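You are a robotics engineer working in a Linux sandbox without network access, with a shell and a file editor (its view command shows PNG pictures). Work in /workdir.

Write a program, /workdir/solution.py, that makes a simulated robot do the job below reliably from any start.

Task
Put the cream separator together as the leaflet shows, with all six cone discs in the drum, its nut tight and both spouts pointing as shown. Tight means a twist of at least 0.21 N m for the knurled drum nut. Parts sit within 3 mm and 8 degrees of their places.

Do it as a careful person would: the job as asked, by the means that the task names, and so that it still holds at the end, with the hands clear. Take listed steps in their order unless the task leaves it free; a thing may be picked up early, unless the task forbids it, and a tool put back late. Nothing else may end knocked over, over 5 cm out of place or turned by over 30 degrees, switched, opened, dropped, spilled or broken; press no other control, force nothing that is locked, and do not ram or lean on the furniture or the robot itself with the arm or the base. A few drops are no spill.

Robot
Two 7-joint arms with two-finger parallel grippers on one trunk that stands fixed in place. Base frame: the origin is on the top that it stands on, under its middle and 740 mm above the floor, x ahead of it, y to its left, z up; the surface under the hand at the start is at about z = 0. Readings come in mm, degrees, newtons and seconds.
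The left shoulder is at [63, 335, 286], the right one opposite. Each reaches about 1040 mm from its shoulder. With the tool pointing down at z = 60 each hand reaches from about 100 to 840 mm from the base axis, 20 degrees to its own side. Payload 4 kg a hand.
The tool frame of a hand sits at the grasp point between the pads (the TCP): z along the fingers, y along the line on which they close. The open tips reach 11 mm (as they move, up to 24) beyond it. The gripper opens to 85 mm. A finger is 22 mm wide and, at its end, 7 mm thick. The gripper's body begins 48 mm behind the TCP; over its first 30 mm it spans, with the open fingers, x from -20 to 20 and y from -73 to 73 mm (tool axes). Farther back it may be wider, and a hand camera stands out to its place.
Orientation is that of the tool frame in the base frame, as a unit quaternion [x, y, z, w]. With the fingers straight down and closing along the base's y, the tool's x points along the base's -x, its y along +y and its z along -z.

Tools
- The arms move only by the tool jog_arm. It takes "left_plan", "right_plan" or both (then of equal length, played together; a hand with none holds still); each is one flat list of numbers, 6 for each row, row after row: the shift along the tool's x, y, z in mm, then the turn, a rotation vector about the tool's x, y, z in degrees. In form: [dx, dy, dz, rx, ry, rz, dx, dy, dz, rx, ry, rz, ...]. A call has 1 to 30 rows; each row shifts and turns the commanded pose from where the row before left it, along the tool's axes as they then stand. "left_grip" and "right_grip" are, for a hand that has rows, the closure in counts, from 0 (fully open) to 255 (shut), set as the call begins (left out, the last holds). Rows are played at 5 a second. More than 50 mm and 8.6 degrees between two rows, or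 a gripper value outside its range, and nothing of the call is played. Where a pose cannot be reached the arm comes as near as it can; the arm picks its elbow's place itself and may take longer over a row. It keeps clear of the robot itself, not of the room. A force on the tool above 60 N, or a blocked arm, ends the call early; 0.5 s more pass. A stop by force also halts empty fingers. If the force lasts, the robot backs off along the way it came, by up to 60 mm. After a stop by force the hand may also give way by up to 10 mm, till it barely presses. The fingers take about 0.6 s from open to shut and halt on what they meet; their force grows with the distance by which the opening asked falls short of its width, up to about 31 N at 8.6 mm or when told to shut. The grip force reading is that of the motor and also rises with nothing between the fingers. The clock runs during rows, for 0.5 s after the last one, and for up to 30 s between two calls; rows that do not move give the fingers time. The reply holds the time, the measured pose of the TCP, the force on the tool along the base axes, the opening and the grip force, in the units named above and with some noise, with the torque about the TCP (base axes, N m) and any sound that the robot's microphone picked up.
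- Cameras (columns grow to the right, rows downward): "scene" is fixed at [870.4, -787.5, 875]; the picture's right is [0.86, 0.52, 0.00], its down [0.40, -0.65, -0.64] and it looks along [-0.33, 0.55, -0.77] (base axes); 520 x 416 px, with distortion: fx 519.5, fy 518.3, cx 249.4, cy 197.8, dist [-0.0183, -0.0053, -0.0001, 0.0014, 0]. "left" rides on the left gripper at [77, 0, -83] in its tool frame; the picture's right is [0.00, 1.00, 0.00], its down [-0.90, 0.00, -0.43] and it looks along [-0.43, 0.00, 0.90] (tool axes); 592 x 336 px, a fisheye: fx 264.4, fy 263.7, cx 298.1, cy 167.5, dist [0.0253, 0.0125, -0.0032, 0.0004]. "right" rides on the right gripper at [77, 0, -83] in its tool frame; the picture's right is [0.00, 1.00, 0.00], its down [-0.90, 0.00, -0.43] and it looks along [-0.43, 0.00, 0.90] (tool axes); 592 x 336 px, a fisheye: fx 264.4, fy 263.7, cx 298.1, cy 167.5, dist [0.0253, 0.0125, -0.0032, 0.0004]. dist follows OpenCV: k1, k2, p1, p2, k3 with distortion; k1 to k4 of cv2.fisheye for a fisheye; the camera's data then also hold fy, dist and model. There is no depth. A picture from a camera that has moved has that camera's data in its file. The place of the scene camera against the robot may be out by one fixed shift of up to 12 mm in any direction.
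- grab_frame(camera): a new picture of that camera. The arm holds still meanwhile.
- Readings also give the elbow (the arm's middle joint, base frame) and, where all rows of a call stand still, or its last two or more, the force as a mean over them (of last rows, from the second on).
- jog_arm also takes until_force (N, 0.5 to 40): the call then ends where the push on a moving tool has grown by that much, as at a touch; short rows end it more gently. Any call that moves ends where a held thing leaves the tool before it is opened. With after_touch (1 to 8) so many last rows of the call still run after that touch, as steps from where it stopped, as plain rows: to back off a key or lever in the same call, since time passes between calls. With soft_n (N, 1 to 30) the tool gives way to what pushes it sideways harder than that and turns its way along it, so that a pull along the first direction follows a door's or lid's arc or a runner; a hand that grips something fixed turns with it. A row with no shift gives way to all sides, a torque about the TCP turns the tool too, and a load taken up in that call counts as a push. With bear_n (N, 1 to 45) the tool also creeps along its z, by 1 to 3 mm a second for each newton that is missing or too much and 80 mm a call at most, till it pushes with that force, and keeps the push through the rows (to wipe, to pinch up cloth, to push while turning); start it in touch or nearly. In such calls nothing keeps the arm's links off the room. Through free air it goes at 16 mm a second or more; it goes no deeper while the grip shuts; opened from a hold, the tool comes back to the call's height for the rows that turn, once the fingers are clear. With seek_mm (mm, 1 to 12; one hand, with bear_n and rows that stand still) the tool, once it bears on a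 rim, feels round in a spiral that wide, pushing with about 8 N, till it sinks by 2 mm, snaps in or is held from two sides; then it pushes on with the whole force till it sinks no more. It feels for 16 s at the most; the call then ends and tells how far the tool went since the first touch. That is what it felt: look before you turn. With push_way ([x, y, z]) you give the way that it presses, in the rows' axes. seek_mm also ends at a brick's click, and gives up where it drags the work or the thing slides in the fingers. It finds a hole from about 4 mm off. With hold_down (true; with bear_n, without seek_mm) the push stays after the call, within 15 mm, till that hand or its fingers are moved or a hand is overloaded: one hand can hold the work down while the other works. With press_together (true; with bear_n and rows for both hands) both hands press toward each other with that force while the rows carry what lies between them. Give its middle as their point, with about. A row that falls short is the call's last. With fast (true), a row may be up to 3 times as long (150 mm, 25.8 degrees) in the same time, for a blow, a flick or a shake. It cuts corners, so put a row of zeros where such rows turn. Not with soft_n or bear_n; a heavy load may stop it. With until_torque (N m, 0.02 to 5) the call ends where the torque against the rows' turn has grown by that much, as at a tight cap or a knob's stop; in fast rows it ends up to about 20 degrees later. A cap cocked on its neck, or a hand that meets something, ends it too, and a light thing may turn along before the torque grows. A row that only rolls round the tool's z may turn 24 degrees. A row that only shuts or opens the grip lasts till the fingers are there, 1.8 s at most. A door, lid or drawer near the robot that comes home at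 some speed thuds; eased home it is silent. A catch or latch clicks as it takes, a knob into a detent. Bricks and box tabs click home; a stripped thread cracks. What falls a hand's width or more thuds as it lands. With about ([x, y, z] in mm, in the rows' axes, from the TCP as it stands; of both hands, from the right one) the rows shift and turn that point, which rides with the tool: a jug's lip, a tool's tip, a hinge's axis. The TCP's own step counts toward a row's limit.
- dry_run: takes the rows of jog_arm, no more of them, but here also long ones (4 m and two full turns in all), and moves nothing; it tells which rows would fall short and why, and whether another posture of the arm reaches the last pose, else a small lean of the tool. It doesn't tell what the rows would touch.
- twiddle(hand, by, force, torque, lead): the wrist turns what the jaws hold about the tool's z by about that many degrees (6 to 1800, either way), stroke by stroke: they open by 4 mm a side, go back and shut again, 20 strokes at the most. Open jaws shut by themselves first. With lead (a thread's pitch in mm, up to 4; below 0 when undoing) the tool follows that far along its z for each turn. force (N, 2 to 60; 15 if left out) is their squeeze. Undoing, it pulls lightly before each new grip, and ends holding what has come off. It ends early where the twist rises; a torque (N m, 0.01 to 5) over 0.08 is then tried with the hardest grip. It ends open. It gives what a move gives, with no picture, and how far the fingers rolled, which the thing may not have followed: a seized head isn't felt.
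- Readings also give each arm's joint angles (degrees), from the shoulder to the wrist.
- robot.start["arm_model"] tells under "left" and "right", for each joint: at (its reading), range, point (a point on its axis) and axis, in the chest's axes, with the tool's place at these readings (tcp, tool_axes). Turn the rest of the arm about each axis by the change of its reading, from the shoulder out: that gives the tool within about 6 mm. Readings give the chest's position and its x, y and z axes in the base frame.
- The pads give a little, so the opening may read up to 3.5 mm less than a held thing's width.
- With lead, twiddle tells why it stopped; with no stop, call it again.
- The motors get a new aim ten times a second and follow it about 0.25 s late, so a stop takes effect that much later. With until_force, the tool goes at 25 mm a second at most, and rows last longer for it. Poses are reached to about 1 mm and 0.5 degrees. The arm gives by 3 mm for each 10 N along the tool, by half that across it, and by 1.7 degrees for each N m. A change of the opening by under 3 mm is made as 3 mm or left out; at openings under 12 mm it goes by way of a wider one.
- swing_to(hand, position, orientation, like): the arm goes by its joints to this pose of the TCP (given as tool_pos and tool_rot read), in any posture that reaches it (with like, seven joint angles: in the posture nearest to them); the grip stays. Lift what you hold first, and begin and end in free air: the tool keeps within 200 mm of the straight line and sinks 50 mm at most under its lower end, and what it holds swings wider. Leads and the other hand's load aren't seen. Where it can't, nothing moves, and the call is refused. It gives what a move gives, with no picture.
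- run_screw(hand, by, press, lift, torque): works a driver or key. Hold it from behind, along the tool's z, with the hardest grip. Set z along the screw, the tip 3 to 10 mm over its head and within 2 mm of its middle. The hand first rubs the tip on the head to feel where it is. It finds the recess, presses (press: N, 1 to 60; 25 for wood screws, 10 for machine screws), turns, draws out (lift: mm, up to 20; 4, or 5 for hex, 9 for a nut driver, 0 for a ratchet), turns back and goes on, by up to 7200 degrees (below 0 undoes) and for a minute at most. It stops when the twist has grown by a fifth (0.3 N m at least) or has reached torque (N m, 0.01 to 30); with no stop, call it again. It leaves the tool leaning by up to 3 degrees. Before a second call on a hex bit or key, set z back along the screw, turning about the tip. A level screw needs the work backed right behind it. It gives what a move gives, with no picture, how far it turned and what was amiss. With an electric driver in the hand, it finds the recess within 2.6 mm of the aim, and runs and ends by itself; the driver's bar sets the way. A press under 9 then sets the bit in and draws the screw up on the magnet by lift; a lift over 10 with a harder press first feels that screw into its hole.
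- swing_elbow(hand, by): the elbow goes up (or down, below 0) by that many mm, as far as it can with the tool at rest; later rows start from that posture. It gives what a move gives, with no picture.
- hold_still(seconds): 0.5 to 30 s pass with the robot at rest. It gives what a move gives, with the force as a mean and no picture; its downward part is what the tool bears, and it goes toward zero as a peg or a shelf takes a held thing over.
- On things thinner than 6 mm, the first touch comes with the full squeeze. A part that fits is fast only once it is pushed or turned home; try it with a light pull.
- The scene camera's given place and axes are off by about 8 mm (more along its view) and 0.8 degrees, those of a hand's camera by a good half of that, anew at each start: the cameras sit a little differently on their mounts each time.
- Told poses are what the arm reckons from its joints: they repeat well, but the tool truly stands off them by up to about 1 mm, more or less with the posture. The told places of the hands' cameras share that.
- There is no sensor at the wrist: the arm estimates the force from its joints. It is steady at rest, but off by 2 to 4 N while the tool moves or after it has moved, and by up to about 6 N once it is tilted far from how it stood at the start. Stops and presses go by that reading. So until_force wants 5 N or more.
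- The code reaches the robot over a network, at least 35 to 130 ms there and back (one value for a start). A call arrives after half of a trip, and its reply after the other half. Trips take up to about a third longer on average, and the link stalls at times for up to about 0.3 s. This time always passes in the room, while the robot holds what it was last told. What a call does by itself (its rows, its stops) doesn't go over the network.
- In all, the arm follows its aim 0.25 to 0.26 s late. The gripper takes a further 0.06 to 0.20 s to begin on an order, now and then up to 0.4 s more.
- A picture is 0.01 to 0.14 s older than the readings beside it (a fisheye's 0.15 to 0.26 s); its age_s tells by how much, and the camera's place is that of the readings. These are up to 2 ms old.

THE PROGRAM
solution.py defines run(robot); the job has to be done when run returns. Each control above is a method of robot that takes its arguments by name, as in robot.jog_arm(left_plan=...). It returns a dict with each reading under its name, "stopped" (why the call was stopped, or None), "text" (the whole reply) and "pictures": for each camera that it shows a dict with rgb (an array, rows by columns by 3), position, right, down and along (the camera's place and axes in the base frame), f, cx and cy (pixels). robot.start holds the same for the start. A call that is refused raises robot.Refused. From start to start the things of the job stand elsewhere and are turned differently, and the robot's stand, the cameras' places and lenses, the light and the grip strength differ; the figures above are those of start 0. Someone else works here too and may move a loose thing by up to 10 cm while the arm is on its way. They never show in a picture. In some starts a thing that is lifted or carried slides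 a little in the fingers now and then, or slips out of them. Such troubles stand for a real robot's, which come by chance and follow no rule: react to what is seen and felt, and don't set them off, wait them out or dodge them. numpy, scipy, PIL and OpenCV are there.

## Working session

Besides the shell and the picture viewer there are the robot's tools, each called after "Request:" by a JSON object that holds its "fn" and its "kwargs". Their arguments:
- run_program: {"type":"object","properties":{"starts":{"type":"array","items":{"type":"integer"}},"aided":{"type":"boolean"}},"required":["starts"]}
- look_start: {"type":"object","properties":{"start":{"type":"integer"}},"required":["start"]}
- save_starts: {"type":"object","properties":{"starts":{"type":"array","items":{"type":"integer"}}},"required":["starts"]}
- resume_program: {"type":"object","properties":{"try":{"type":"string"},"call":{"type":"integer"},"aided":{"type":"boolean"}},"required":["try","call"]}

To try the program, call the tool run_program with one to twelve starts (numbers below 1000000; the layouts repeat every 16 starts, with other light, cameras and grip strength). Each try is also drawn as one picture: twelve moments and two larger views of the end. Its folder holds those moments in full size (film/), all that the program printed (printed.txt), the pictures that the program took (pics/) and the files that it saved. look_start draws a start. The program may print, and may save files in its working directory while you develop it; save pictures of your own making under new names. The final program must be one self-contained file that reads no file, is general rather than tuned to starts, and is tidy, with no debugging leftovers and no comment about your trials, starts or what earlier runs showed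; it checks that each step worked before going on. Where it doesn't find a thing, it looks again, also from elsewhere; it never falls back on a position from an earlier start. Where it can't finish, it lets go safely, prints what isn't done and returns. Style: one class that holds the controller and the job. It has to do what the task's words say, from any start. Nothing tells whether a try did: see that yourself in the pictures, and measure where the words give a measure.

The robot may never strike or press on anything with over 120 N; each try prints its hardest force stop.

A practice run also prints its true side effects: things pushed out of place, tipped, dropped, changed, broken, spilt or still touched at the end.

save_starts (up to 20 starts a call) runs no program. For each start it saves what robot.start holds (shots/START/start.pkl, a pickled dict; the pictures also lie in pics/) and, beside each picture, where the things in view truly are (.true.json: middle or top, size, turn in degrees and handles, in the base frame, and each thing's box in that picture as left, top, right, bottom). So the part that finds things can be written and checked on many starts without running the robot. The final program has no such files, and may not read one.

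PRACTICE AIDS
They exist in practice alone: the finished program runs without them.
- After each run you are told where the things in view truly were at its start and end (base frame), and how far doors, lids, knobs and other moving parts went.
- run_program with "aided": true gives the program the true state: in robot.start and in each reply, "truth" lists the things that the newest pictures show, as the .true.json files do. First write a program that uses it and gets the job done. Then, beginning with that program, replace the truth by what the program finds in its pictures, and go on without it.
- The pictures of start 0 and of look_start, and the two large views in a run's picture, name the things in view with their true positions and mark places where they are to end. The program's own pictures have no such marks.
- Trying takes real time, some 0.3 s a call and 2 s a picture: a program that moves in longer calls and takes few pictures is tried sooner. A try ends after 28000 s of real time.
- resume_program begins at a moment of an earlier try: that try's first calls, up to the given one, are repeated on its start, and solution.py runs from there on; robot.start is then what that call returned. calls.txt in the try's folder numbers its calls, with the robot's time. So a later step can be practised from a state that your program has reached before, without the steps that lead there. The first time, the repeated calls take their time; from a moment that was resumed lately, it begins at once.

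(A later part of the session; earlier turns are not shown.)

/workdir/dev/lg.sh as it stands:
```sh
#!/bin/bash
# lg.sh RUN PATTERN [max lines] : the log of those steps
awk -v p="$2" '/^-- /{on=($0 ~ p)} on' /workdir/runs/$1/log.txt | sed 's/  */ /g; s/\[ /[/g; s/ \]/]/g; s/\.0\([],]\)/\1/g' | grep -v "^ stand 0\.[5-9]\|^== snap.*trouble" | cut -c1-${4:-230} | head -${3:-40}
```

Request:
{"fn": "run_program", "kwargs": {"starts": [151,162,163,164,165,166,167,168], "aided": true}}

```text
start 151: the program ran to its end; ended at 181 s after 97 calls; force stops 0; side effects: none; picture: runs/055_start151/film.png
truly, at the start (base frame, mm): separator stand middle [520.0, -75.0, 62.0], turned 104.0 degrees; crank middle [442.0, 171.0, 21.0], turned 88.0 degrees; drum bottom middle [570.0, -479.0, 42.0], turned 50.0 degrees; sealing ring middle [507.0, -311.0, 24.0], turned 87.0 degrees; cone disc middle [662.0, -405.0, 29.0], turned 87.0 degrees; cone disc middle [667.0, -320.0, 29.0], turned 87.0 degrees; cone disc middle [672.0, -236.0, 29.0], turned 87.0 degrees; cone disc middle [582.0, -401.0, 29.0], turned 87.0 degrees; cone disc middle [587.0, -316.0, 29.0], turned 87.0 degrees; cone disc middle [592.0, -231.0, 29.0], turned 87.0 degrees; drum hood middle [356.0, 37.0, 25.0], turned 137.0 degrees; skim milk spout middle [652.0, 191.0, 44.0], turned 38.0 degrees; cream spout middle [547.0, 201.0, 31.0], turned 138.0 degrees; float chamber middle [654.0, 438.0, 27.0], turned 12.0 degrees; float middle [397.0, -291.0, 24.0], turned -55.0 degrees; milk tank middle [478.0, 402.0, 53.0], turned 86.0 degrees
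truly, at the end (base frame, mm): separator stand middle [520.0, -75.0, 62.0], turned 104.0 degrees; crank middle [442.0, 171.0, 21.0], turned 88.0 degrees; drum bottom middle [523.0, -86.0, 154.0], turned 20.0 degrees; sealing ring middle [524.0, -90.0, 131.0], turned 103.0 degrees; cone disc middle [662.0, -405.0, 29.0], turned 87.0 degrees; cone disc middle [666.0, -320.0, 29.0], turned 87.0 degrees; cone disc middle [671.0, -236.0, 29.0], turned 87.0 degrees; cone disc middle [582.0, -401.0, 29.0], turned 87.0 degrees; cone disc middle [587.0, -316.0, 29.0], turned 87.0 degrees; cone disc middle [523.0, -86.0, 141.0], turned 96.0 degrees; drum hood middle [356.0, 37.0, 25.0], turned 137.0 degrees; skim milk spout middle [652.0, 191.0, 44.0], turned 38.0 degrees; cream spout middle [547.0, 201.0, 31.0], turned 138.0 degrees; float chamber middle [654.0, 438.0, 27.0], turned 12.0 degrees; float middle [397.0, -291.0, 24.0], turned -55.0 degrees; milk tank middle [478.0, 402.0, 53.0], turned 86.0 degrees
3 fitted; finished ; t 181.1 []

start 162: the program ran to its end; ended at 183 s after 92 calls; force stops 0; side effects: none; picture: runs/055_start162/film.png
truly, at the start (base frame, mm): separator stand middle [520.0, -175.0, 62.0], turned 90.0 degrees; crank middle [421.0, 56.0, 21.0], turned 80.0 degrees; drum bottom middle [496.0, -570.0, 44.0], turned -130.0 degrees; sealing ring middle [505.0, -420.0, 24.0], turned 90.0 degrees; cone disc middle [665.0, -505.0, 29.0], turned 90.0 degrees; cone disc middle [665.0, -420.0, 29.0], turned 90.0 degrees; cone disc middle [665.0, -335.0, 29.0], turned 90.0 degrees; cone disc middle [585.0, -505.0, 29.0], turned 90.0 degrees; cone disc middle [585.0, -420.0, 29.0], turned 90.0 degrees; cone disc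 middle [585.0, -335.0, 29.0], turned 90.0 degrees; drum hood middle [422.0, -446.0, 35.0], turned 23.0 degrees; skim milk spout middle [632.0, 48.0, 44.0], turned 30.0 degrees; cream spout middle [529.0, 72.0, 31.0], turned 130.0 degrees; float chamber middle [700.0, 283.0, 27.0], turned 91.0 degrees; float middle [588.0, -604.0, 14.0], turned 74.0 degrees; milk tank middle [483.0, 271.0, 53.0], turned 172.0 degrees
truly, at the end (base frame, mm): separator stand middle [520.0, -175.0, 62.0], turned 90.0 degrees; crank middle [421.0, 56.0, 21.0], turned 80.0 degrees; drum bottom middle [520.0, -186.0, 154.0], turned -88.0 degrees; sealing ring middle [515.0, -184.0, 131.0], turned 124.0 degrees; cone disc middle [665.0, -505.0, 29.0], turned 90.0 degrees; cone disc middle [665.0, -420.0, 29.0], turned 90.0 degrees; cone disc middle [665.0, -335.0, 29.0], turned 90.0 degrees; cone disc middle [585.0, -505.0, 29.0], turned 90.0 degrees; cone disc middle [585.0, -420.0, 29.0], turned 90.0 degrees; cone disc middle [520.0, -187.0, 141.0], turned 110.0 degrees; drum hood middle [422.0, -446.0, 35.0], turned 23.0 degrees; skim milk spout middle [632.0, 48.0, 44.0], turned 30.0 degrees; cream spout middle [529.0, 72.0, 31.0], turned 130.0 degrees; float chamber middle [700.0, 283.0, 27.0], turned 91.0 degrees; float middle [588.0, -604.0, 14.0], turned 74.0 degrees; milk tank middle [483.0, 271.0, 53.0], turned 172.0 degrees
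3 fitted; finished ; t 183.3 []

start 163: the program ran to its end; ended at 168 s after 84 calls; force stops 0; side effects: none; picture: runs/055_start163/film.png
truly, at the start (base frame, mm): separator stand middle [510.0, -180.0, 62.0], turned 89.0 degrees; crank middle [442.0, 52.0, 21.0], turned 101.0 degrees; drum bottom middle [668.0, -244.0, 42.0], turned -31.0 degrees; sealing ring middle [520.0, -403.0, 24.0], turned 88.0 degrees; cone disc middle [677.0, -494.0, 29.0], turned 88.0 degrees; cone disc middle [680.0, -409.0, 29.0], turned 88.0 degrees; cone disc middle [683.0, -324.0, 29.0], turned 88.0 degrees; cone disc middle [597.0, -491.0, 29.0], turned 88.0 degrees; cone disc middle [600.0, -406.0, 29.0], turned 88.0 degrees; cone disc middle [603.0, -321.0, 29.0], turned 88.0 degrees; drum hood middle [523.0, -318.0, 35.0], turned 88.0 degrees; skim milk spout middle [643.0, 117.0, 44.0], turned 51.0 degrees; cream spout middle [538.0, 104.0, 31.0], turned 151.0 degrees; float chamber middle [607.0, 360.0, 27.0], turned 111.0 degrees; float middle [523.0, -599.0, 14.0], turned 124.0 degrees; milk tank middle [430.0, 218.0, 53.0], turned 101.0 degrees
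truly, at the end (base frame, mm): separator stand middle [510.0, -180.0, 62.0], turned 89.0 degrees; crank middle [442.0, 52.0, 21.0], turned 101.0 degrees; drum bottom middle [511.0, -192.0, 154.0], turned 2.0 degrees; sealing ring middle [514.0, -198.0, 131.0], turned 153.0 degrees; cone disc middle [677.0, -494.0, 29.0], turned 88.0 degrees; cone disc middle [680.0, -409.0, 29.0], turned 88.0 degrees; cone disc middle [683.0, -324.0, 29.0], turned 88.0 degrees; cone disc middle [597.0, -491.0, 29.0], turned 88.0 degrees; cone disc middle [600.0, -406.0, 29.0], turned 88.0 degrees; cone disc middle [511.0, -192.0, 142.0], turned 107.0 degrees; drum hood middle [523.0, -318.0, 35.0], turned 88.0 degrees; skim milk spout middle [643.0, 117.0, 44.0], turned 51.0 degrees; cream spout middle [538.0, 104.0, 31.0], turned 151.0 degrees; float chamber middle [607.0, 360.0, 27.0], turned 111.0 degrees; float middle [523.0, -599.0, 14.0], turned 124.0 degrees; milk tank middle [430.0, 218.0, 53.0], turned 101.0 degrees
3 fitted; finished ; t 167.8 []

start 164: the program ran to its end; ended at 188 s after 86 calls; force stops 0; side effects: none; picture: runs/055_start164/film.png
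truly, at the start (base frame, mm): separator stand middle [520.0, -75.0, 62.0], turned 90.0 degrees; crank middle [422.0, 150.0, 21.0], turned 88.0 degrees; drum bottom middle [471.0, -412.0, 52.0], turned 47.0 degrees; sealing ring middle [515.0, -321.0, 24.0], turned 90.0 degrees; cone disc middle [676.0, -405.0, 29.0], turned 90.0 degrees; cone disc middle [675.0, -320.0, 29.0], turned 90.0 degrees; cone disc middle [675.0, -235.0, 29.0], turned 90.0 degrees; cone disc middle [596.0, -406.0, 29.0], turned 90.0 degrees; cone disc middle [595.0, -321.0, 29.0], turned 90.0 degrees; cone disc middle [595.0, -236.0, 29.0], turned 90.0 degrees; drum hood middle [673.0, -74.0, 25.0], turned 31.0 degrees; skim milk spout middle [632.0, 171.0, 44.0], turned 38.0 degrees; cream spout middle [527.0, 180.0, 31.0], turned 138.0 degrees; float chamber middle [652.0, 369.0, 31.0], turned -144.0 degrees; float middle [410.0, -288.0, 24.0], turned 84.0 degrees; milk tank middle [446.0, 315.0, 53.0], turned 88.0 degrees
truly, at the end (base frame, mm): separator stand middle [520.0, -75.0, 62.0], turned 90.0 degrees; crank middle [422.0, 150.0, 21.0], turned 88.0 degrees; drum bottom middle [520.0, -86.0, 154.0], turned 90.0 degrees; sealing ring middle [519.0, -80.0, 131.0], turned 103.0 degrees; cone disc middle [676.0, -405.0, 29.0], turned 90.0 degrees; cone disc middle [675.0, -320.0, 29.0], turned 90.0 degrees; cone disc middle [675.0, -235.0, 29.0], turned 90.0 degrees; cone disc middle [596.0, -406.0, 29.0], turned 90.0 degrees; cone disc middle [595.0, -321.0, 29.0], turned 90.0 degrees; cone disc middle [520.0, -86.0, 142.0], turned 101.0 degrees; drum hood middle [673.0, -74.0, 25.0], turned 31.0 degrees; skim milk spout middle [632.0, 171.0, 44.0], turned 38.0 degrees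; cream spout middle [527.0, 180.0, 31.0], turned 138.0 degrees; float chamber middle [652.0, 369.0, 31.0], turned -144.0 degrees; float middle [410.0, -288.0, 24.0], turned 84.0 degrees; milk tank middle [446.0, 315.0, 53.0], turned 88.0 degrees
3 fitted; finished ; t 187.9 []

start 165: the program ran to its end; ended at 251 s after 130 calls; force stops 0; side effects: none; picture: runs/055_start165/film.png
truly, at the start (base frame, mm): separator stand middle [509.0, -79.0, 62.0], turned 93.0 degrees; crank middle [431.0, 138.0, 21.0], turned 92.0 degrees; drum bottom middle [401.0, -429.0, 52.0], turned 8.0 degrees; sealing ring middle [505.0, -320.0, 24.0], turned 90.0 degrees; cone disc middle [665.0, -405.0, 29.0], turned 90.0 degrees; cone disc middle [665.0, -320.0, 29.0], turned 90.0 degrees; cone disc middle [665.0, -235.0, 29.0], turned 90.0 degrees; cone disc middle [585.0, -405.0, 29.0], turned 90.0 degrees; cone disc middle [585.0, -320.0, 29.0], turned 90.0 degrees; cone disc middle [585.0, -235.0, 29.0], turned 90.0 degrees; drum hood middle [691.0, -108.0, 25.0], turned 127.0 degrees; skim milk spout middle [638.0, 174.0, 44.0], turned 42.0 degrees; cream spout middle [533.0, 175.0, 31.0], turned 142.0 degrees; float chamber middle [632.0, 433.0, 26.0], turned 9.0 degrees; float middle [498.0, -436.0, 24.0], turned 54.0 degrees; milk tank middle [491.0, 398.0, 51.0], turned 5.0 degrees
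truly, at the end (base frame, mm): separator stand middle [509.0, -79.0, 62.0], turned 93.0 degrees; crank middle [431.0, 138.0, 21.0], turned 92.0 degrees; drum bottom middle [509.0, -89.0, 154.0], turned 3.0 degrees; sealing ring middle [510.0, -89.0, 130.0], turned 95.0 degrees; cone disc middle [665.0, -405.0, 29.0], turned 90.0 degrees; cone disc middle [665.0, -320.0, 29.0], turned 90.0 degrees; cone disc middle [665.0, -235.0, 29.0], turned 90.0 degrees; cone disc middle [585.0, -405.0, 29.0], turned 90.0 degrees; cone disc middle [585.0, -320.0, 29.0], turned 90.0 degrees; cone disc middle [509.0, -89.0, 140.0], turned 101.0 degrees; drum hood middle [691.0, -108.0, 25.0], turned 127.0 degrees; skim milk spout middle [638.0, 174.0, 44.0], turned 42.0 degrees; cream spout middle [533.0, 175.0, 31.0], turned 142.0 degrees; float chamber middle [632.0, 433.0, 26.0], turned 9.0 degrees; float middle [498.0, -436.0, 24.0], turned 55.0 degrees; milk tank middle [491.0, 398.0, 51.0], turned 5.0 degrees
3 fitted; finished ; t 251.3 ['sealing ring was not quite in its place.', 'sealing ring was not quite in its place.', 'sealing ring was not quite in its place.', 'sealing ring was not quite in its place.']

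start 166: the program ran to its end; ended at 234 s after 106 calls; force stops 0; side effects: none; picture: runs/055_start166/film.png
truly, at the start (base frame, mm): separator stand middle [523.0, -171.0, 62.0], turned 81.0 degrees; crank middle [425.0, 33.0, 21.0], turned 93.0 degrees; drum bottom middle [485.0, -522.0, 52.0], turned -19.0 degrees; sealing ring middle [508.0, -421.0, 24.0], turned 91.0 degrees; cone disc middle [670.0, -502.0, 29.0], turned 91.0 degrees; cone disc middle [668.0, -417.0, 29.0], turned 91.0 degrees; cone disc middle [666.0, -332.0, 29.0], turned 91.0 degrees; cone disc middle [590.0, -504.0, 29.0], turned 91.0 degrees; cone disc middle [588.0, -419.0, 29.0], turned 91.0 degrees; cone disc middle [586.0, -334.0, 29.0], turned 91.0 degrees; drum hood middle [562.0, -637.0, 25.0], turned 35.0 degrees; skim milk spout middle [632.0, 70.0, 44.0], turned 43.0 degrees; cream spout middle [527.0, 72.0, 31.0], turned 143.0 degrees; float chamber middle [647.0, 316.0, 27.0], turned 11.0 degrees; float middle [388.0, -141.0, 14.0], turned 142.0 degrees; milk tank middle [395.0, 271.0, 53.0], turned -56.0 degrees
truly, at the end (base frame, mm): separator stand middle [523.0, -171.0, 62.0], turned 81.0 degrees; crank middle [425.0, 33.0, 21.0], turned 93.0 degrees; drum bottom middle [521.0, -182.0, 154.0], turned -3.0 degrees; sealing ring middle [521.0, -182.0, 130.0], turned 122.0 degrees; cone disc middle [670.0, -502.0, 29.0], turned 91.0 degrees; cone disc middle [668.0, -417.0, 29.0], turned 91.0 degrees; cone disc middle [666.0, -332.0, 29.0], turned 91.0 degrees; cone disc middle [590.0, -504.0, 29.0], turned 91.0 degrees; cone disc middle [588.0, -419.0, 29.0], turned 91.0 degrees; cone disc middle [521.0, -182.0, 140.0], turned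 108.0 degrees; drum hood middle [562.0, -637.0, 25.0], turned 35.0 degrees; skim milk spout middle [632.0, 70.0, 44.0], turned 43.0 degrees; cream spout middle [527.0, 72.0, 31.0], turned 143.0 degrees; float chamber middle [647.0, 316.0, 27.0], turned 11.0 degrees; float middle [388.0, -141.0, 14.0], turned 142.0 degrees; milk tank middle [395.0, 271.0, 53.0], turned -56.0 degrees
3 fitted; finished ; t 233.5 ['drum bottom is no longer where it was.', 'sealing ring was not quite in its place.']

start 167: the program ran to its end; ended at 198 s after 103 calls; force stops 0; side effects: none; picture: runs/055_start167/film.png
truly, at the start (base frame, mm): separator stand middle [520.0, -76.0, 62.0], turned 104.0 degrees; crank middle [442.0, 171.0, 21.0], turned 88.0 degrees; drum bottom middle [569.0, -479.0, 42.0], turned 50.0 degrees; sealing ring middle [507.0, -311.0, 24.0], turned 87.0 degrees; cone disc middle [662.0, -406.0, 29.0], turned 87.0 degrees; cone disc middle [667.0, -321.0, 29.0], turned 87.0 degrees; cone disc middle [672.0, -236.0, 29.0], turned 87.0 degrees; cone disc middle [582.0, -401.0, 29.0], turned 87.0 degrees; cone disc middle [587.0, -316.0, 29.0], turned 87.0 degrees; cone disc middle [592.0, -231.0, 29.0], turned 87.0 degrees; drum hood middle [356.0, 37.0, 25.0], turned 137.0 degrees; skim milk spout middle [652.0, 190.0, 44.0], turned 38.0 degrees; cream spout middle [547.0, 201.0, 31.0], turned 138.0 degrees; float chamber middle [654.0, 438.0, 27.0], turned 12.0 degrees; float middle [397.0, -291.0, 24.0], turned -55.0 degrees; milk tank middle [478.0, 401.0, 53.0], turned 86.0 degrees
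truly, at the end (base frame, mm): separator stand middle [520.0, -76.0, 62.0], turned 104.0 degrees; crank middle [442.0, 171.0, 21.0], turned 88.0 degrees; drum bottom middle [523.0, -86.0, 154.0], turned 113.0 degrees; sealing ring middle [523.0, -86.0, 130.0], turned 103.0 degrees; cone disc middle [662.0, -406.0, 29.0], turned 87.0 degrees; cone disc middle [667.0, -321.0, 29.0], turned 87.0 degrees; cone disc middle [672.0, -236.0, 29.0], turned 87.0 degrees; cone disc middle [582.0, -401.0, 29.0], turned 87.0 degrees; cone disc middle [587.0, -316.0, 29.0], turned 87.0 degrees; cone disc middle [523.0, -86.0, 140.0], turned 97.0 degrees; drum hood middle [356.0, 37.0, 25.0], turned 137.0 degrees; skim milk spout middle [652.0, 190.0, 44.0], turned 38.0 degrees; cream spout middle [547.0, 201.0, 31.0], turned 138.0 degrees; float chamber middle [654.0, 438.0, 27.0], turned 12.0 degrees; float middle [397.0, -291.0, 24.0], turned -55.0 degrees; milk tank middle [478.0, 401.0, 53.0], turned 86.0 degrees
3 fitted; finished ; t 197.9 ['sealing ring was not quite in its place.']

start 168: the program ran to its end; ended at 178 s after 92 calls; force stops 0; side effects: none; picture: runs/055_start168/film.png
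truly, at the start (base frame, mm): separator stand middle [537.0, -175.0, 62.0], turned 83.0 degrees; crank middle [435.0, 71.0, 21.0], turned 86.0 degrees; drum bottom middle [422.0, -587.0, 42.0], turned 158.0 degrees; sealing ring middle [508.0, -410.0, 24.0], turned 88.0 degrees; cone disc middle [666.0, -499.0, 29.0], turned 88.0 degrees; cone disc middle [668.0, -414.0, 29.0], turned 88.0 degrees; cone disc middle [670.0, -329.0, 29.0], turned 88.0 degrees; cone disc middle [586.0, -497.0, 29.0], turned 88.0 degrees; cone disc middle [588.0, -412.0, 29.0], turned 88.0 degrees; cone disc middle [591.0, -327.0, 29.0], turned 88.0 degrees; drum hood middle [679.0, -78.0, 25.0], turned 128.0 degrees; skim milk spout middle [645.0, 82.0, 44.0], turned 36.0 degrees; cream spout middle [541.0, 96.0, 31.0], turned 136.0 degrees; float chamber middle [713.0, 323.0, 26.0], turned -91.0 degrees; float middle [505.0, -600.0, 14.0], turned -81.0 degrees; milk tank middle [503.0, 311.0, 53.0], turned -126.0 degrees
truly, at the end (base frame, mm): separator stand middle [537.0, -175.0, 62.0], turned 83.0 degrees; crank middle [435.0, 71.0, 21.0], turned 86.0 degrees; drum bottom middle [535.0, -186.0, 154.0], turned -94.0 degrees; sealing ring middle [536.0, -181.0, 131.0], turned 123.0 degrees; cone disc middle [666.0, -499.0, 29.0], turned 88.0 degrees; cone disc middle [668.0, -414.0, 29.0], turned 88.0 degrees; cone disc middle [670.0, -329.0, 29.0], turned 88.0 degrees; cone disc middle [586.0, -497.0, 29.0], turned 88.0 degrees; cone disc middle [588.0, -412.0, 29.0], turned 88.0 degrees; cone disc middle [535.0, -186.0, 142.0], turned 108.0 degrees; drum hood middle [679.0, -78.0, 25.0], turned 128.0 degrees; skim milk spout middle [645.0, 82.0, 44.0], turned 36.0 degrees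; cream spout middle [541.0, 96.0, 31.0], turned 136.0 degrees; float chamber middle [713.0, 323.0, 26.0], turned -91.0 degrees; float middle [505.0, -600.0, 14.0], turned -81.0 degrees; milk tank middle [503.0, 311.0, 53.0], turned -126.0 degrees
3 fitted; finished ; t 178.1 []
```

```bash
cd /workdir/dev; for s in 151 162 163 164 165 166 167 168; do echo "=== $s"; grep "cal " ../runs/055_start$s/log.txt | cut -c1-200; ./lg.sh 055_start$s ring 70 200 | grep -v "^ fit\|^ plan\|^ moved\|^ stand\|^ picked\|^ trouble\|^ shut" | tail -n +3; done | head -150
```

```text
=== 151
  cal right 0.50 offset [0.   0.   3.35] [ 4.79 -0.61  1.68] [-0.4   0.48  0.06] [519.5 -86.4   0. ] z[ 0. -0.] yaw 104.6 ['T[520.0, -75.0, 62.0] y104.0 t0 z[0.0, 124.0]']
  cal left 0.52 offset [-2.98  0.05  0.05] [-1.03 -3.63 -1.97] [-0.4   0.09 -0.01] [519.5 -86.4   0. ] z[ 0. -0.] yaw 104.3 ['T[520.0, -75.0, 62.0] y104.0 t0 z[0.0, 124.0]']
 ring 56.0 56.0 p0069_r_sealing_ring ['T[508, -311, 39] y86.0 t2 z[36, 41]']
 held 0.54 d [1. -0.3 0.6] [0.3 -0.9 0.] open 56.0 p0072_r_sealing_ring ['T[523, -87, 211] y104.0 t2 z[208, 214]'] [520.8 -86.5 210.2]
 INJECT [2.45 -2.96 0.]
 push short -0.1 off [-0.6 0.1 -0.1] F [-1.9, -0.5, 2.1] n 75
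 check 0.48 [1.1 0.5 -0.3] z[0.1 0.3] yaw -0.0 misfit 1.2 p0078_r_sealing_ring ['T[524, -90, 131] y103.0 t4 z[128, 135]']
== snap 78 t=154.7 cpu=49 sealing ring
=== 162
  cal right 0.69 offset [-0.    0.   -0.19] [-2.35 -2.13 -5.28] [-0.07  0.28  0.08] [ 519.8 -186.3    0. ] z[0. 0.] yaw 90.0 ['T[520.0, -175.0, 62.0] y90.0 t0 z[0.0, 124.0]']
  cal left 0.54 offset [-0.01  0.2   0.26] [-2.41 -3.05  0.23] [-0.7   0.08  0.  ] [ 519.8 -186.3    0. ] z[0. 0.] yaw 89.9 ['T[520.0, -175.0, 62.0] y90.0 t0 z[0.0, 124.0]']
 ring 56.0 56.0 p0065_r_sealing_ring ['T[506, -420, 38] y91.0 t2 z[36, 41]']
 held 0.64 d [0.8 -0.5 0.8] [-0.3 -0.9 -0.] open 56.0 p0068_r_sealing_ring ['T[520, -185, 211] y123.0 t2 z[209, 214]'] [521.1 -184.5 209.8]
 INJECT [-4.09 2.36 0.]
 push short -0.8 off [0.3 -0.4 -0.8] F [-2.7, 2.4, -0.8] n 72
 check 0.52 [0.1 -0.4 -0.6] z[0.4 -0.6] yaw -0.0 misfit 0.7 p0075_r_sealing_ring ['T[515, -184, 131] y124.0 t4 z[127, 136]']
== snap 75 t=158.4 cpu=57 sealing ring
=== 163
  cal right 0.65 offset [ 0.   -0.    0.42] [-1.49  4.31 -5.59] [-0.24 -0.36  0.06] [ 509.1 -191.3    0. ] z[-0.  0.] yaw 88.9 ['T[510.0, -180.0, 62.0] y89.0 t0 z[0.0, 124.0]']
  cal left 0.54 offset [-1.24  0.34 -0.26] [3.11 3.96 7.21] [-0.82  0.35 -0.  ] [ 509.1 -191.3    0. ] z[-0.  0.] yaw 88.5 ['T[510.0, -180.0, 62.0] y89.0 t0 z[0.0, 124.0]']
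 ring 55.9 55.9 p0060_r_sealing_ring ['T[520, -403, 40] y88.0 t0 z[38, 42]']
 held 0.59 d [0.1 -0.4 -0.1] [0.1 -0.3 0.] open 55.9 p0063_r_sealing_ring ['T[511, -192, 213] y153.0 t0 z[211, 215]'] [509.9 -191.3 210.9]
 INJECT [2.06 -5.14 0.]
 push short 0.2 off [0.4 -0.3 0.2] F [3.3, 1.7, 3.1] n 66
 check 0.60 [-0.1 -0.5 -2.] z[0.1 0.3] yaw -0.0 misfit 2.1 p0069_r_sealing_ring ['T[514, -198, 131] y153.0 t5 z[126, 137]']
== snap 69 t=145.5 cpu=47 sealing ring
=== 164
  cal right 0.63 offset [ 0.   -0.   -0.12] [ 0.83 -0.05  8.9 ] [-0.17 -0.08  0.  ] [519.8 -86.2   0. ] z[ 0. -0.] yaw 90.3 ['T[520.0, -75.0, 62.0] y90.0 t0 z[0.0, 124.0]']
  cal left 0.57 offset [-0.4  -0.49 -0.41] [-6.89 -2.94  3.92] [ 0.15 -0.02  0.04] [519.8 -86.2   0. ] z[ 0. -0.] yaw 90.1 ['T[520.0, -75.0, 62.0] y90.0 t0 z[0.0, 124.0]']
 ring 55.9 55.9 p0061_r_sealing_ring ['T[515, -321, 40] y91.0 t1 z[38, 42]']
 held 0.58 d [0.6 0.1 0.] [-0.2 -0.2 0.] open 55.9 p0064_r_sealing_ring ['T[522, -86, 214] y103.0 t0 z[212, 216]'] [522.5 -86.5 211.]
 INJECT [-0.36 5.76 0.]
 push short -0.3 off [-0.4 0.5 -0.3] F [0.7, -0.7, 2.8] n 67
 check 0.51 [0.1 -0.4 0.1] z[0.6 -1.] yaw 0.0 misfit 0.8 p0070_r_sealing_ring ['T[519, -80, 131] y103.0 t5 z[126, 136]']
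== snap 70 t=163.4 cpu=53 sealing ring
=== 165
  cal right 0.67 offset [0.   0.   0.05] [ 0.05 -3.32 -9.02] [-0.08  0.81  0.22] [509.4 -90.    0. ] z[ 0. -0.] yaw 93.5 ['T[509.0, -79.0, 62.0] y93.0 t0 z[0.0, 124.0]']
  cal left 0.58 offset [-0.63  0.74 -0.51] [ 3.91  1.01 -3.86] [-0.29  0.35 -0.01] [509.4 -90.    0. ] z[ 0. -0.] yaw 93.5 ['T[509.0, -79.0, 62.0] y93.0 t0 z[0.0, 124.0]']
 ring 56.2 56.2 p0069_r_sealing_ring ['T[505, -320, 41] y90.0 t0 z[39, 42]']
 held 0.67 d [0.2 0.3 0.1] [0.1 -0.2 0.] open 56.2 p0072_r_sealing_ring ['T[511, -90, 212] y103.0 t0 z[210, 214]'] [510.5 -89.5 209.6]
 INJECT [5.26 -0.23 0.]
 push short -0.5 off [0.1 -0.1 -0.5] F [0.3, 0.2, 1] n 76
 check 0.71 [-1. -4.8 0.6] z[-0.9 -7.] yaw -0.1 misfit 5.2 p0081_r_sealing_ring ['T[515, -90, 131] y104.0 t4 z[127, 136]']
 CENTRE [514.3 -90.7 128.2] z[7.1 -0.5] yaw 93.6 seat [509.4 -90. 127.7] z[0. -0.] yaw 93.7 ['T[515, -90, 131] y104.0 t4 z[127, 136]'] ['T[510, -90, 154] y11.0 t0 z[112, 195]']
 push short 0.2 off [0.4 0.1 0.2] F [0.6, 0, 1] n 83
 ![84] stopped in row 3 (right hand): touch
 push short 5.0 off [4.9 -1.2 -0.1] F [0.2, -0.6, 0.1] n 84
 parking r pos [559.8, -96.8, 192.3] open 0.0 23.7 q [29, 37, 8, 73, -5, 68, -28] elb -1 n 85
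Trying again: the sealing ring was not quite in its place.
 ['T[514, -90, 131] y100.0 t4 z[127, 136]']
-- 1 sealing ring
 check 0.74 [-0.6 -4.2 1.1] z[-1.6 -5.2] yaw -0.1 misfit 4.6 p0090_r_sealing_ring ['T[514, -90, 131] y100.0 t4 z[127, 136]']
 CENTRE [513.8 -90.2 128.9] z[5.3 -1.3] yaw 93.7 seat [509.5 -89.8 127.7] z[0. 0.] yaw 93.7 ['T[514, -90, 131] y100.0 t4 z[127, 136]'] ['T[510, -89, 154] y8.0 t0 z[112, 195]']
 push short 0.2 off [0.1 0.1 0.2] F [0.7, -0.7, 0.9] n 92
 push short 3.7 off [3.6 -1.1 1.2] F [4.9, -0.8, 0.6] n 93
 parking r pos [556.5, -93, 191.3] open 0.0 24.0 q [29, 38, 7, 73, -5, 69, -26] elb -1 n 94
Trying again: the sealing ring was not quite in its place.
 ['T[514, -91, 131] y100.0 t4 z[127, 136]']
-- 1 sealing ring
 check 0.76 [-1.4 -4.1 1.4] z[-1.9 -4.3] yaw -0.1 misfit 4.7 p0099_r_sealing_ring ['T[514, -91, 131] y100.0 t4 z[127, 136]']
 CENTRE [513.6 -90.9 129.2] z[4.4 -1.6] yaw 93.7 seat [509.4 -89.7 127.8] z[0. 0.] yaw 93.7 ['T[514, -91, 131] y100.0 t4 z[127, 136]'] ['T[510, -89, 154] y7.0 t0 z[112, 195]']
 push short -0.3 off [-0.2 0.2 -0.3] F [0.3, -0.5, 1.1] n 101
 ![102] stopped in row 3 (right hand): touch
 push short 4.5 off [4.3 -1.4 0.6] F [0.4, -1.1, -0.7] n 102
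 parking r pos [557.4, -102.7, 192] open 0.0 24.3 q [31, 37, 12, 75, -8, 67, -33] elb -1 n 103
Trying again: the sealing ring was not quite in its place.
 ['T[514, -91, 131] y97.0 t4 z[127, 136]']
-- 1 sealing ring
 check 0.75 [-1.4 -3.9 1.2] z[-2.1 -4.9] yaw -0.1 misfit 4.5 p0108_r_sealing_ring ['T[514, -91, 131] y97.0 t4 z[127, 136]']
 CENTRE [513.4 -91.1 128.9] z[5.1 -1.8] yaw 93.6 seat [509.4 -89.9 127.7] z[0. 0.] yaw 93.7 ['T[514, -91, 131] y97.0 t4 z[127, 136]'] ['T[510, -89, 154] y3.0 t0 z[112, 195]']
 push short -1.1 off [-0.4 -0.4 -1.1] F [0.2, -1, 1.6] n 110
 push short 0.7 off [0.8 0.3 0.2] F [1.5, -1.2, -0.4] n 111
 parking r pos [556.7, -103.9, 193.7] open 0.0 24.3 q [31, 37, 13, 75, -8, 67, -33] elb -1 n 112
Trying again: the sealing ring was not quite in its place.
 ['T[510, -89, 130] y95.0 t0 z[128, 132]']
-- 1 sealing ring
 check 0.66 [0.2 -0. 0.3] z[-0.3 -0.2] yaw -0.0 misfit 0.4 p0115_r_sealing_ring ['T[510, -89, 130] y95.0 t0 z[128, 132]']
== snap 115 t=228.7 cpu=65 sealing ring
=== 166
  cal right 0.67 offset [ 0.    0.   -0.13] [3.06 0.83 3.17] [-0.78  0.33  0.04] [ 521.3 -182.3    0. ] z[ 0. -0.] yaw 81.0 ['T[523.0, -171.0, 62.0] y81.0 t0 z[0.0, 124.0]']
  cal left 0.57 offset [ 0.01 -0.99 -0.5 ] [-2.08  0.69 -0.35] [-0.13  0.08  0.11] [ 521.3 -182.3    0. ] z[ 0. -0.] yaw 81.4 ['T[523.0, -171.0, 62.0] y81.0 t0 z[0.0, 124.0]']
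 ring 55.9 55.9 p0072_r_sealing_ring ['T[508, -421, 39] y92.0 t1 z[37, 41]']
 held 0.60 d [0.2 0. 0.6] [-0. -0.4 0.] open 55.9 p0075_r_sealing_ring ['T[519, -183, 213] y123.0 t1 z[210, 215]'] [520. -183.4 210.8]
 INJECT [0.24 5.1 0.]
 push short -0.6 off [0.4 -0.7 -0.6] F [-2.9, 0.8, -1.6] n 78
 check 0.72 [3.5 1.3 0.9] z[3.2 0.5] yaw -0.0 misfit 4.0 p0083_r_sealing_ring ['T[521, -178, 131] y123.0 t4 z[127, 135]']
 CENTRE [520.6 -178.8 128.7] z[0. 3.2] yaw 81.1 seat [521.4 -182.5 127.7] z[0. -0.] yaw 81.2 ['T[521, -178, 131] y123.0 t4 z[127, 135]'] ['T[521, -182, 154] y-2.0 t0 z[112, 195]']
 push short 0.4 off [-0.5 0.3 0.4] F [-1.3, 1.1, 2.5] n 85
 push short 0.9 off [0.5 1.1 0.8] F [-1, 3.9, 0.3] n 86
 parking r pos [510.5, -134.7, 192.1] open 0.0 21.8 q [18, 30, -8, 87, 4, 61, 74] elb -1 n 87
Trying again: the sealing ring was not quite in its place.
 ['T[521, -182, 130] y122.0 t0 z[128, 132]']
-- 1 sealing ring
 check 0.64 [0.2 0.2 -0.1] z[0.4 0.5] yaw -0.0 misfit 0.4 p0090_r_sealing_ring ['T[521, -182, 130] y122.0 t0 z[128, 132]']
== snap 90 t=209.8 cpu=69 sealing ring
=== 167
  cal right 0.61 offset [ 0.    0.   -0.74] [  0.7    0.98 -11.23] [-0.    0.27 -0.04] [522.  -87.2   0. ] z[ 0. -0.] yaw 103.9 ['T[520.0, -76.0, 62.0] y104.0 t0 z[0.0, 124.0]']
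  cal left 0.53 offset [-0.74 -0.74 -0.19] [ 0.05 -3.23 -1.46] [-0.21  0.33  0.01] [522.  -87.2   0. ] z[ 0. -0.] yaw 104.4 ['T[520.0, -76.0, 62.0] y104.0 t0 z[0.0, 124.0]']
 ring 56.1 56.1 p0063_r_sealing_ring ['T[508, -311, 38] y86.0 t3 z[35, 41]']
 held 0.57 d [1.1 -0.3 0.5] [0.2 -1.4 0.] open 56.1 p0066_r_sealing_ring ['T[523, -85, 210] y104.0 t3 z[207, 214]'] [523.5 -85.4 209.4]
 held 0.58 d [-0.1 -0. 0.3] [0.1 -0.5 0.] open 56.1 p0069_r_sealing_ring ['T[523, -87, 203] y103.0 t1 z[200, 205]'] [522.9 -87.1 201.5]
 INJECT [1. 4.29 0.]
 push short -0.2 off [0.8 -0.7 -0.2] F [0.3, -0.6, 3.4] n 72
 check 0.68 [3.4 -1.2 0.5] z[1.8 -2.8] yaw 0.0 misfit 3.7 p0077_r_sealing_ring ['T[524, -83, 131] y104.0 t4 z[127, 135]']
 CENTRE [522.9 -83.5 128.2] z[2.3 2.4] yaw 104.1 seat [522.6 -87. 127.7] z[0. -0.] yaw 104.0 ['T[524, -83, 131] y104.0 t4 z[127, 135]'] ['T[523, -86, 154] y113.0 t0 z[112, 195]']
 push short 0.5 off [0.1 -0.1 0.5] F [0.9, -0.5, 2.4] n 79
 push short 0.9 off [0. 0.9 -0.5] F [0.4, 2.9, 2.1] n 80
 parking r pos [527, -38.9, 193.2] open 0.0 17.8 q [27, 38, -7, 73, 4, 68, 50] elb 0 n 81
Trying again: the sealing ring was not quite in its place.
 ['T[523, -86, 130] y103.0 t0 z[128, 132]']
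-- 1 sealing ring
 check 0.56 [0.6 0.2 -0.5] z[0.6 0.4] yaw -0.0 misfit 0.8 p0084_r_sealing_ring ['T[523, -86, 130] y103.0 t0 z[128, 132]']
== snap 84 t=171.1 cpu=52 sealing ring
=== 168
  cal right 0.71 offset [ 0.   -0.   -0.33] [-2.73  2.07  7.83] [-0.41  0.    0.01] [ 535.8 -185.8    0. ] z[-0.  0.] yaw 83.1 ['T[537.0, -175.0, 62.0] y83.0 t0 z[0.0, 124.0]']
  cal left 0.59 offset [-0.04  0.27 -0.6 ] [ 2.38 -1.98 -2.3 ] [-0.31  0.06  0.03] [ 535.8 -185.8    0. ] z[-0.  0.] yaw 83.4 ['T[537.0, -175.0, 62.0] y83.0 t0 z[0.0, 124.0]']
 ring 56.0 56.0 p0065_r_sealing_ring ['T[509, -410, 40] y88.0 t0 z[38, 42]']
 held 0.66 d [0.4 -0.3 0.2] [-0.1 -0.1 -0.] open 56.0 p0068_r_sealing_ring ['T[536, -185, 212] y122.0 t0 z[210, 214]'] [536. -184.9 210.1]
 INJECT [0.63 4.69 0.]
 push short 0.9 off [-0.2 0.4 0.9] F [1, -0.6, 1] n 71
 check 0.45 [-0.2 0.6 -1.5] z[0.5 -0.5] yaw 0.0 misfit 1.6 p0076_r_sealing_ring ['T[536, -181, 131] y123.0 t5 z[126, 136]']
== snap 76 t=153.5 cpu=54 sealing ring
```

```bash
cd /workdir/dev; cat t50.py; cat pv.py; cat p3_vision.py
```

```text
exec(open('/workdir/dev/pv.py').read().split("if __name__")[0])
run=sys.argv[1]; ims=[]
for a in sys.argv[2:]:
    v,b=pload(find(run,a))
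    c=project(v,b.stand[:3,3]+Z*135).round().astype(int); h=70
    crop=(max(c[0]-h,0),max(c[1]-h,0),max(c[0]-h,0)+2*h,max(c[1]-h,0)+2*h)
    ims.append(draw(v,[],crop=crop,s=3))
pack(ims,'/workdir/v/a.png')
"""pv.py run n1 n2 ...: saved pictures with the program's belief at that time (before the fit)"""
import sys, glob, pickle, os
exec(''.join(open('/workdir/dev/'+f).read() for f in ('p1_geom.py','p2_shapes.py','p3_vision.py','p3b_search.py','p3c_fallen.py','p4_arm.py','p5_job.py','x_debug.py')))
from prof import pack
def pload(f, mounts=None):
    d=pickle.load(open(f,'rb')); b=Dev.__new__(Dev); vars(b).update(d['world']); h=d['hand']; b.state=d['read']; b.fitted=LEAFLET[:b.count]
    tool=told_pose(d['pic'])@inverse(MOUNT); vars(b).setdefault('offset',dict.fromkeys(HANDS,np.zeros(3))); tool[:3,3]=d['read'][h+'_tool_pos']+b.offset[h]
    v=placed(make_view(d['pic'],h,d['read'][h+'_opening']),tool,(mounts or b.mount)[h]); v.rgb=d['pic']['rgb']; v.name=os.path.basename(f)[:-4]; v.hand=h; v.truth=d['truth']
    return v,b
def draw(v,bodies,crop=(148,20,448,320),s=2.1,cols=None):
    im=cv2.resize(v.rgb[crop[1]:crop[3],crop[0]:crop[2]],None,fx=s,fy=s,interpolation=cv2.INTER_CUBIC)
    for i,(sh,p) in enumerate(bodies):
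        px=traced(v,sh,p,[b for j,b in enumerate(bodies) if j!=i and b[0][0].size<150])[1]
        for u in ((px-crop[:2]+0.5)*s-0.5): cv2.circle(im,tuple(np.round(u*8).astype(int)),7,(cols[i] if cols else (0,255,0)),-1,cv2.LINE_AA,3)
    cv2.putText(im,v.name,(2,14),0,0.5,(0,0,255),2); return im
def belief(v,b):
    B=b.bodies(); c=[(0,255,0)]*len(B)
    if b.load: B.append((SHAPES[b.load.kind],v.tool@b.load.held)); c.append((0,255,255))
    return B,c
def find(run,n): return glob.glob(f'/workdir/runs/{run}/p{int(n):04d}_*.pkl')[0]
def survey_of(run):
    """the first tour's views with calibrated mounts, and the world after the survey"""
    snaps=sorted(glob.glob(f'/workdir/runs/{run}/snap*.pkl'),key=lambda f:int(f.split('snap')[-1][:-4]))
    b=Assembler(SimpleNamespace(start={})); vars(b).update(pickle.load(open(snaps[0],'rb'))); b.fitted=[]
    return [pload(f,b.mount)[0] for f in sorted(glob.glob(f'/workdir/runs/{run}/p*.pkl'))[:7]],b
if __name__=='__main__':
    run=sys.argv[1]; ims=[]; full='full' in sys.argv; raw='raw' in sys.argv
    for a in sys.argv[2:]:
        if a in('full','raw'): continue
        if ':' in a: run,a=a.split(':')
        v,b=pload(find(run,a)); B,c=belief(v,b)
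        ims.append(draw(v,[] if raw else B,cols=c,**(dict(crop=(0,0,592,336),s=1.06) if full else {})))
    pack(ims,'/workdir/v/a.png')


# ---------------------------------------------------------------------------------- pictures

def project(view, points):
    """The pixels of points in the picture of a hand's fisheye camera."""
    local = apply(inverse(view.pose), points)
    radius = norm(local[..., :2]) + 1e-9
    angle = np.arctan2(radius, local[..., 2])
    scale = angle * np.polyval([*view.distortion[::-1], 1], np.minimum(angle, 1.5) ** 2) / radius
    return local[..., :2] * scale[..., None] * view.focal + view.centre


def in_picture(view, pixels, margin=3):
    rows, columns = view.image.shape[:2]
    x, y = pixels[..., 0], pixels[..., 1]
    within = (x >= margin) & (y >= margin) & (x < columns - margin) & (y < rows - margin)
    return within & (norm(pixels - view.centre) < 290 - margin)


def sample(image, pixels):
    """The image's values at an array of pixels with two leading dimensions."""
    return cv2.remap(image, pixels.astype(np.float32), None, cv2.INTER_LINEAR,
                     borderMode=cv2.BORDER_REPLICATE)


def edge_strength(view, pixels, normals):
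    """How clear an edge runs across the normals at these pixels: its contrast and 0 to 1."""
    gx, gy = (sample(gradient, pixels) for gradient in view.gradients)
    nx, ny = normals.T.astype(np.float32)[:, :, None, None]
    across = norm(gx * nx + gy * ny)
    excess = np.maximum(across - norm(gx * ny - gy * nx), 0) ** 2
    return across, excess / (excess + 6 ** 2)


def traced(view, shape, pose, others=()):
    """The visible outline: its points, their pixels, and the outline's normals in the picture."""
    points, directions = outline(shape, pose, view.pose[:3, 3], [*others, *view.hand_bodies])
    pixels = project(view, points)
    tangents = project(view, points + directions * 0.5) - pixels
    keep = in_picture(view, pixels)
    return points[keep], pixels[keep], unit(tangents[keep])[:, ::-1] * (1, -1)


def edges_near(view, shape, pose, reach, others=()):
    """For each outline point, the edges within reach pixels to either side of it."""
    points, pixels, normals = traced(view, shape, pose, others)
    if not len(points):
        return None
    steps = np.arange(-reach - 0.5, reach + 0.6, 0.5)
    contrast, strength = edge_strength(view, pixels[:, None] + steps[:, None] * normals[:, None],
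                                       normals)
    left, middle, right = contrast[:, :-2], contrast[:, 1:-1], contrast[:, 2:]
    peak = (middle > left) & (middle >= right)
    curvature = np.maximum(2 * middle - left - right, 1e-6)
    offsets = steps[1:-1] + peak * 0.25 * (right - left) / curvature
    moved = project(view, points[:, None] + 0.1 * np.eye(3)) - pixels[:, None]
    return SimpleNamespace(points=points, offsets=offsets, strength=strength[:, 1:-1] * peak,
                           slope=10 * (moved * normals[:, None]).sum(2))


def motion_rows(edges, frame):
    """How each point's offset follows a small shift along a frame's axes and a turn about them."""
    turning = np.radians(np.cross(edges.points - frame[:3, 3], edges.slope))
    return np.hstack([edges.slope @ frame[:3, :3], turning @ frame[:3, :3]])


def motion(step):
    return shift(step[:3]) @ turn(step[3:6])


def align(rows, edges, reach, spread, wanted):
    """The step that lays the outline on its edges, drawn toward wanted within spread."""
    offsets = np.vstack([e.offsets for e in edges])
    strength = np.vstack([e.strength for e in edges])
    prior = np.diag(1 / np.square(spread))
    step = np.zeros(rows.shape[1])
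    for width in np.geomspace(max(reach / 2, 0.7), 0.7, 8):
        miss = offsets - (rows @ step)[:, None]
        weights = strength * np.exp(-0.5 * (miss / width) ** 2)
        total = weights.sum(1)
        aim = (weights * offsets).sum(1) / (total + 1e-9)
        weighted = rows.T * total / (total + 0.3) / (2 + width) ** 2
        step = np.linalg.solve(weighted @ rows + prior, weighted @ aim + prior @ wanted)
    support = (strength * np.exp(-0.5 * (offsets - (rows @ step)[:, None]) ** 2 / 0.8 ** 2)).max(1)
    return step, support


def refine(views, shape, pose, spread, others=(), reaches=(5, 3, 2), frame=None):
    """The pose that fits the views best, and the share of its outline that lies on edges.

    spread tells how far it is likely to be off: along the frame's x, y, z and about them.
    """
    frame = shift(apply(pose, shape[0].middle)) if frame is None else frame
    within, moved, score = inverse(frame) @ pose, np.zeros(6), 0.0
    for reach in reaches:
        edges = [e for e in (edges_near(v, shape, pose, reach, others) for v in views) if e]
        if sum(len(e.points) for e in edges) < 15:
            return pose, 0.0
        rows = np.vstack([motion_rows(e, frame @ shift(moved[:3])) for e in edges])
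        step, support = align(rows, edges, reach, spread, -moved)
        moved += step
        pose, score = frame @ motion(moved) @ within, support.mean()
    return pose, score


def slide(views, shape, pose, offsets, others=()):
    """How well the outline lies on edges when it is shifted by each of the offsets."""
    total, count = np.zeros(len(offsets)), 0
    for view in views:
        points, _, normals = traced(view, shape, pose, others)
        every = max(1, len(points) // 120)
        points, normals = points[::every], normals[::every]
        if len(points):
            pixels = project(view, points[:, None] + offsets)
            total += (edge_strength(view, pixels, normals)[1] * in_picture(view, pixels)).sum(0)
            count += len(points)
    return total / max(count, 30)


CAMERA_PITCH = 25.5
MOUNT = shift(77, 0, -83) @ turn(-Y * CAMERA_PITCH) @ turn(Z * 90)


def placed(view, tool, mount):
    """The view, taken by a camera that is so mounted on a tool at this pose."""
    hand_bodies = fingers(tool, view.opening) + fingers(tool, view.opening, KNUCKLE)
    return changed(view, tool=tool, pose=tool @ mount, hand_bodies=hand_bodies)


def make_view(picture, hand, opening):
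    image = cv2.GaussianBlur(picture['rgb'].astype(np.float32), (0, 0), 0.7)
    return SimpleNamespace(
        image=image, hand=hand, opening=opening,
        wood=np.median(tones(image[60:190:4, 120:470:4]), axis=(0, 1)),
        gradients=[cv2.Sobel(image, -1, dx, 1 - dx, scale=1 / 8) for dx in (1, 0)],
        focal=np.array([picture['f'], picture['fy']]), distortion=np.array(picture['dist']),
        centre=np.array([picture['cx'], picture['cy']]))


def told_pose(picture):
    pose = shift(picture['position'])
    axes = np.array([picture['right'], picture['down'], picture['along']]).T
    pose[:3, :3] = Rotation.from_matrix(axes).as_matrix()
    return pose


def without_hand(view):
    return changed(view, hand_bodies=[])


def mount_from_pads(views):
    """The hand camera's mount, roughly: the finger pads are at known places in the tool."""
    offsets = grid((9, 0.75), (9, 0.75), (20, 2))
    scores = sum(slide([without_hand(view)], *pad, offsets @ view.pose[:3, :3].T)
                 for view in views for pad in fingers(view.tool, view.opening))
    return MOUNT @ shift(-offsets[scores.argmax()])


def calibrate(views, stand, mount):
    """The hand camera's mount and the stand's pose, from views at several wrist angles."""
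    spread = (3, 3, 6, 0.35, 0.35, 0.2, 20, 20, 3, 0.03, 0.03, 10)
    for reach in (5, 3, 2, 2):
        rows, edges = [], []
        for view in views:
            view.pose = view.tool @ mount
            sights = [(without_hand(view), *pad, 0) for pad in fingers(view.tool, view.opening)]
            for source, shape, pose, loose in [*sights, (view, SHAPES['stand'], stand, 1)]:
                found = edges_near(source, shape, pose, reach)
                if found:
                    edges.append(found)
                    rows.append(np.hstack([-motion_rows(found, view.pose),
                                           loose * motion_rows(found, stand)]))
        off = inverse(mount) @ MOUNT
        wanted = np.r_[off[:3, 3], rotation_vector(off), 0, 0, -stand[2, 3], 0, 0, 0]
        step, _ = align(np.vstack(rows), edges, reach, spread, wanted)
        mount, stand = mount @ motion(step[:6]), stand @ motion(step[6:])
    return mount, stand
```

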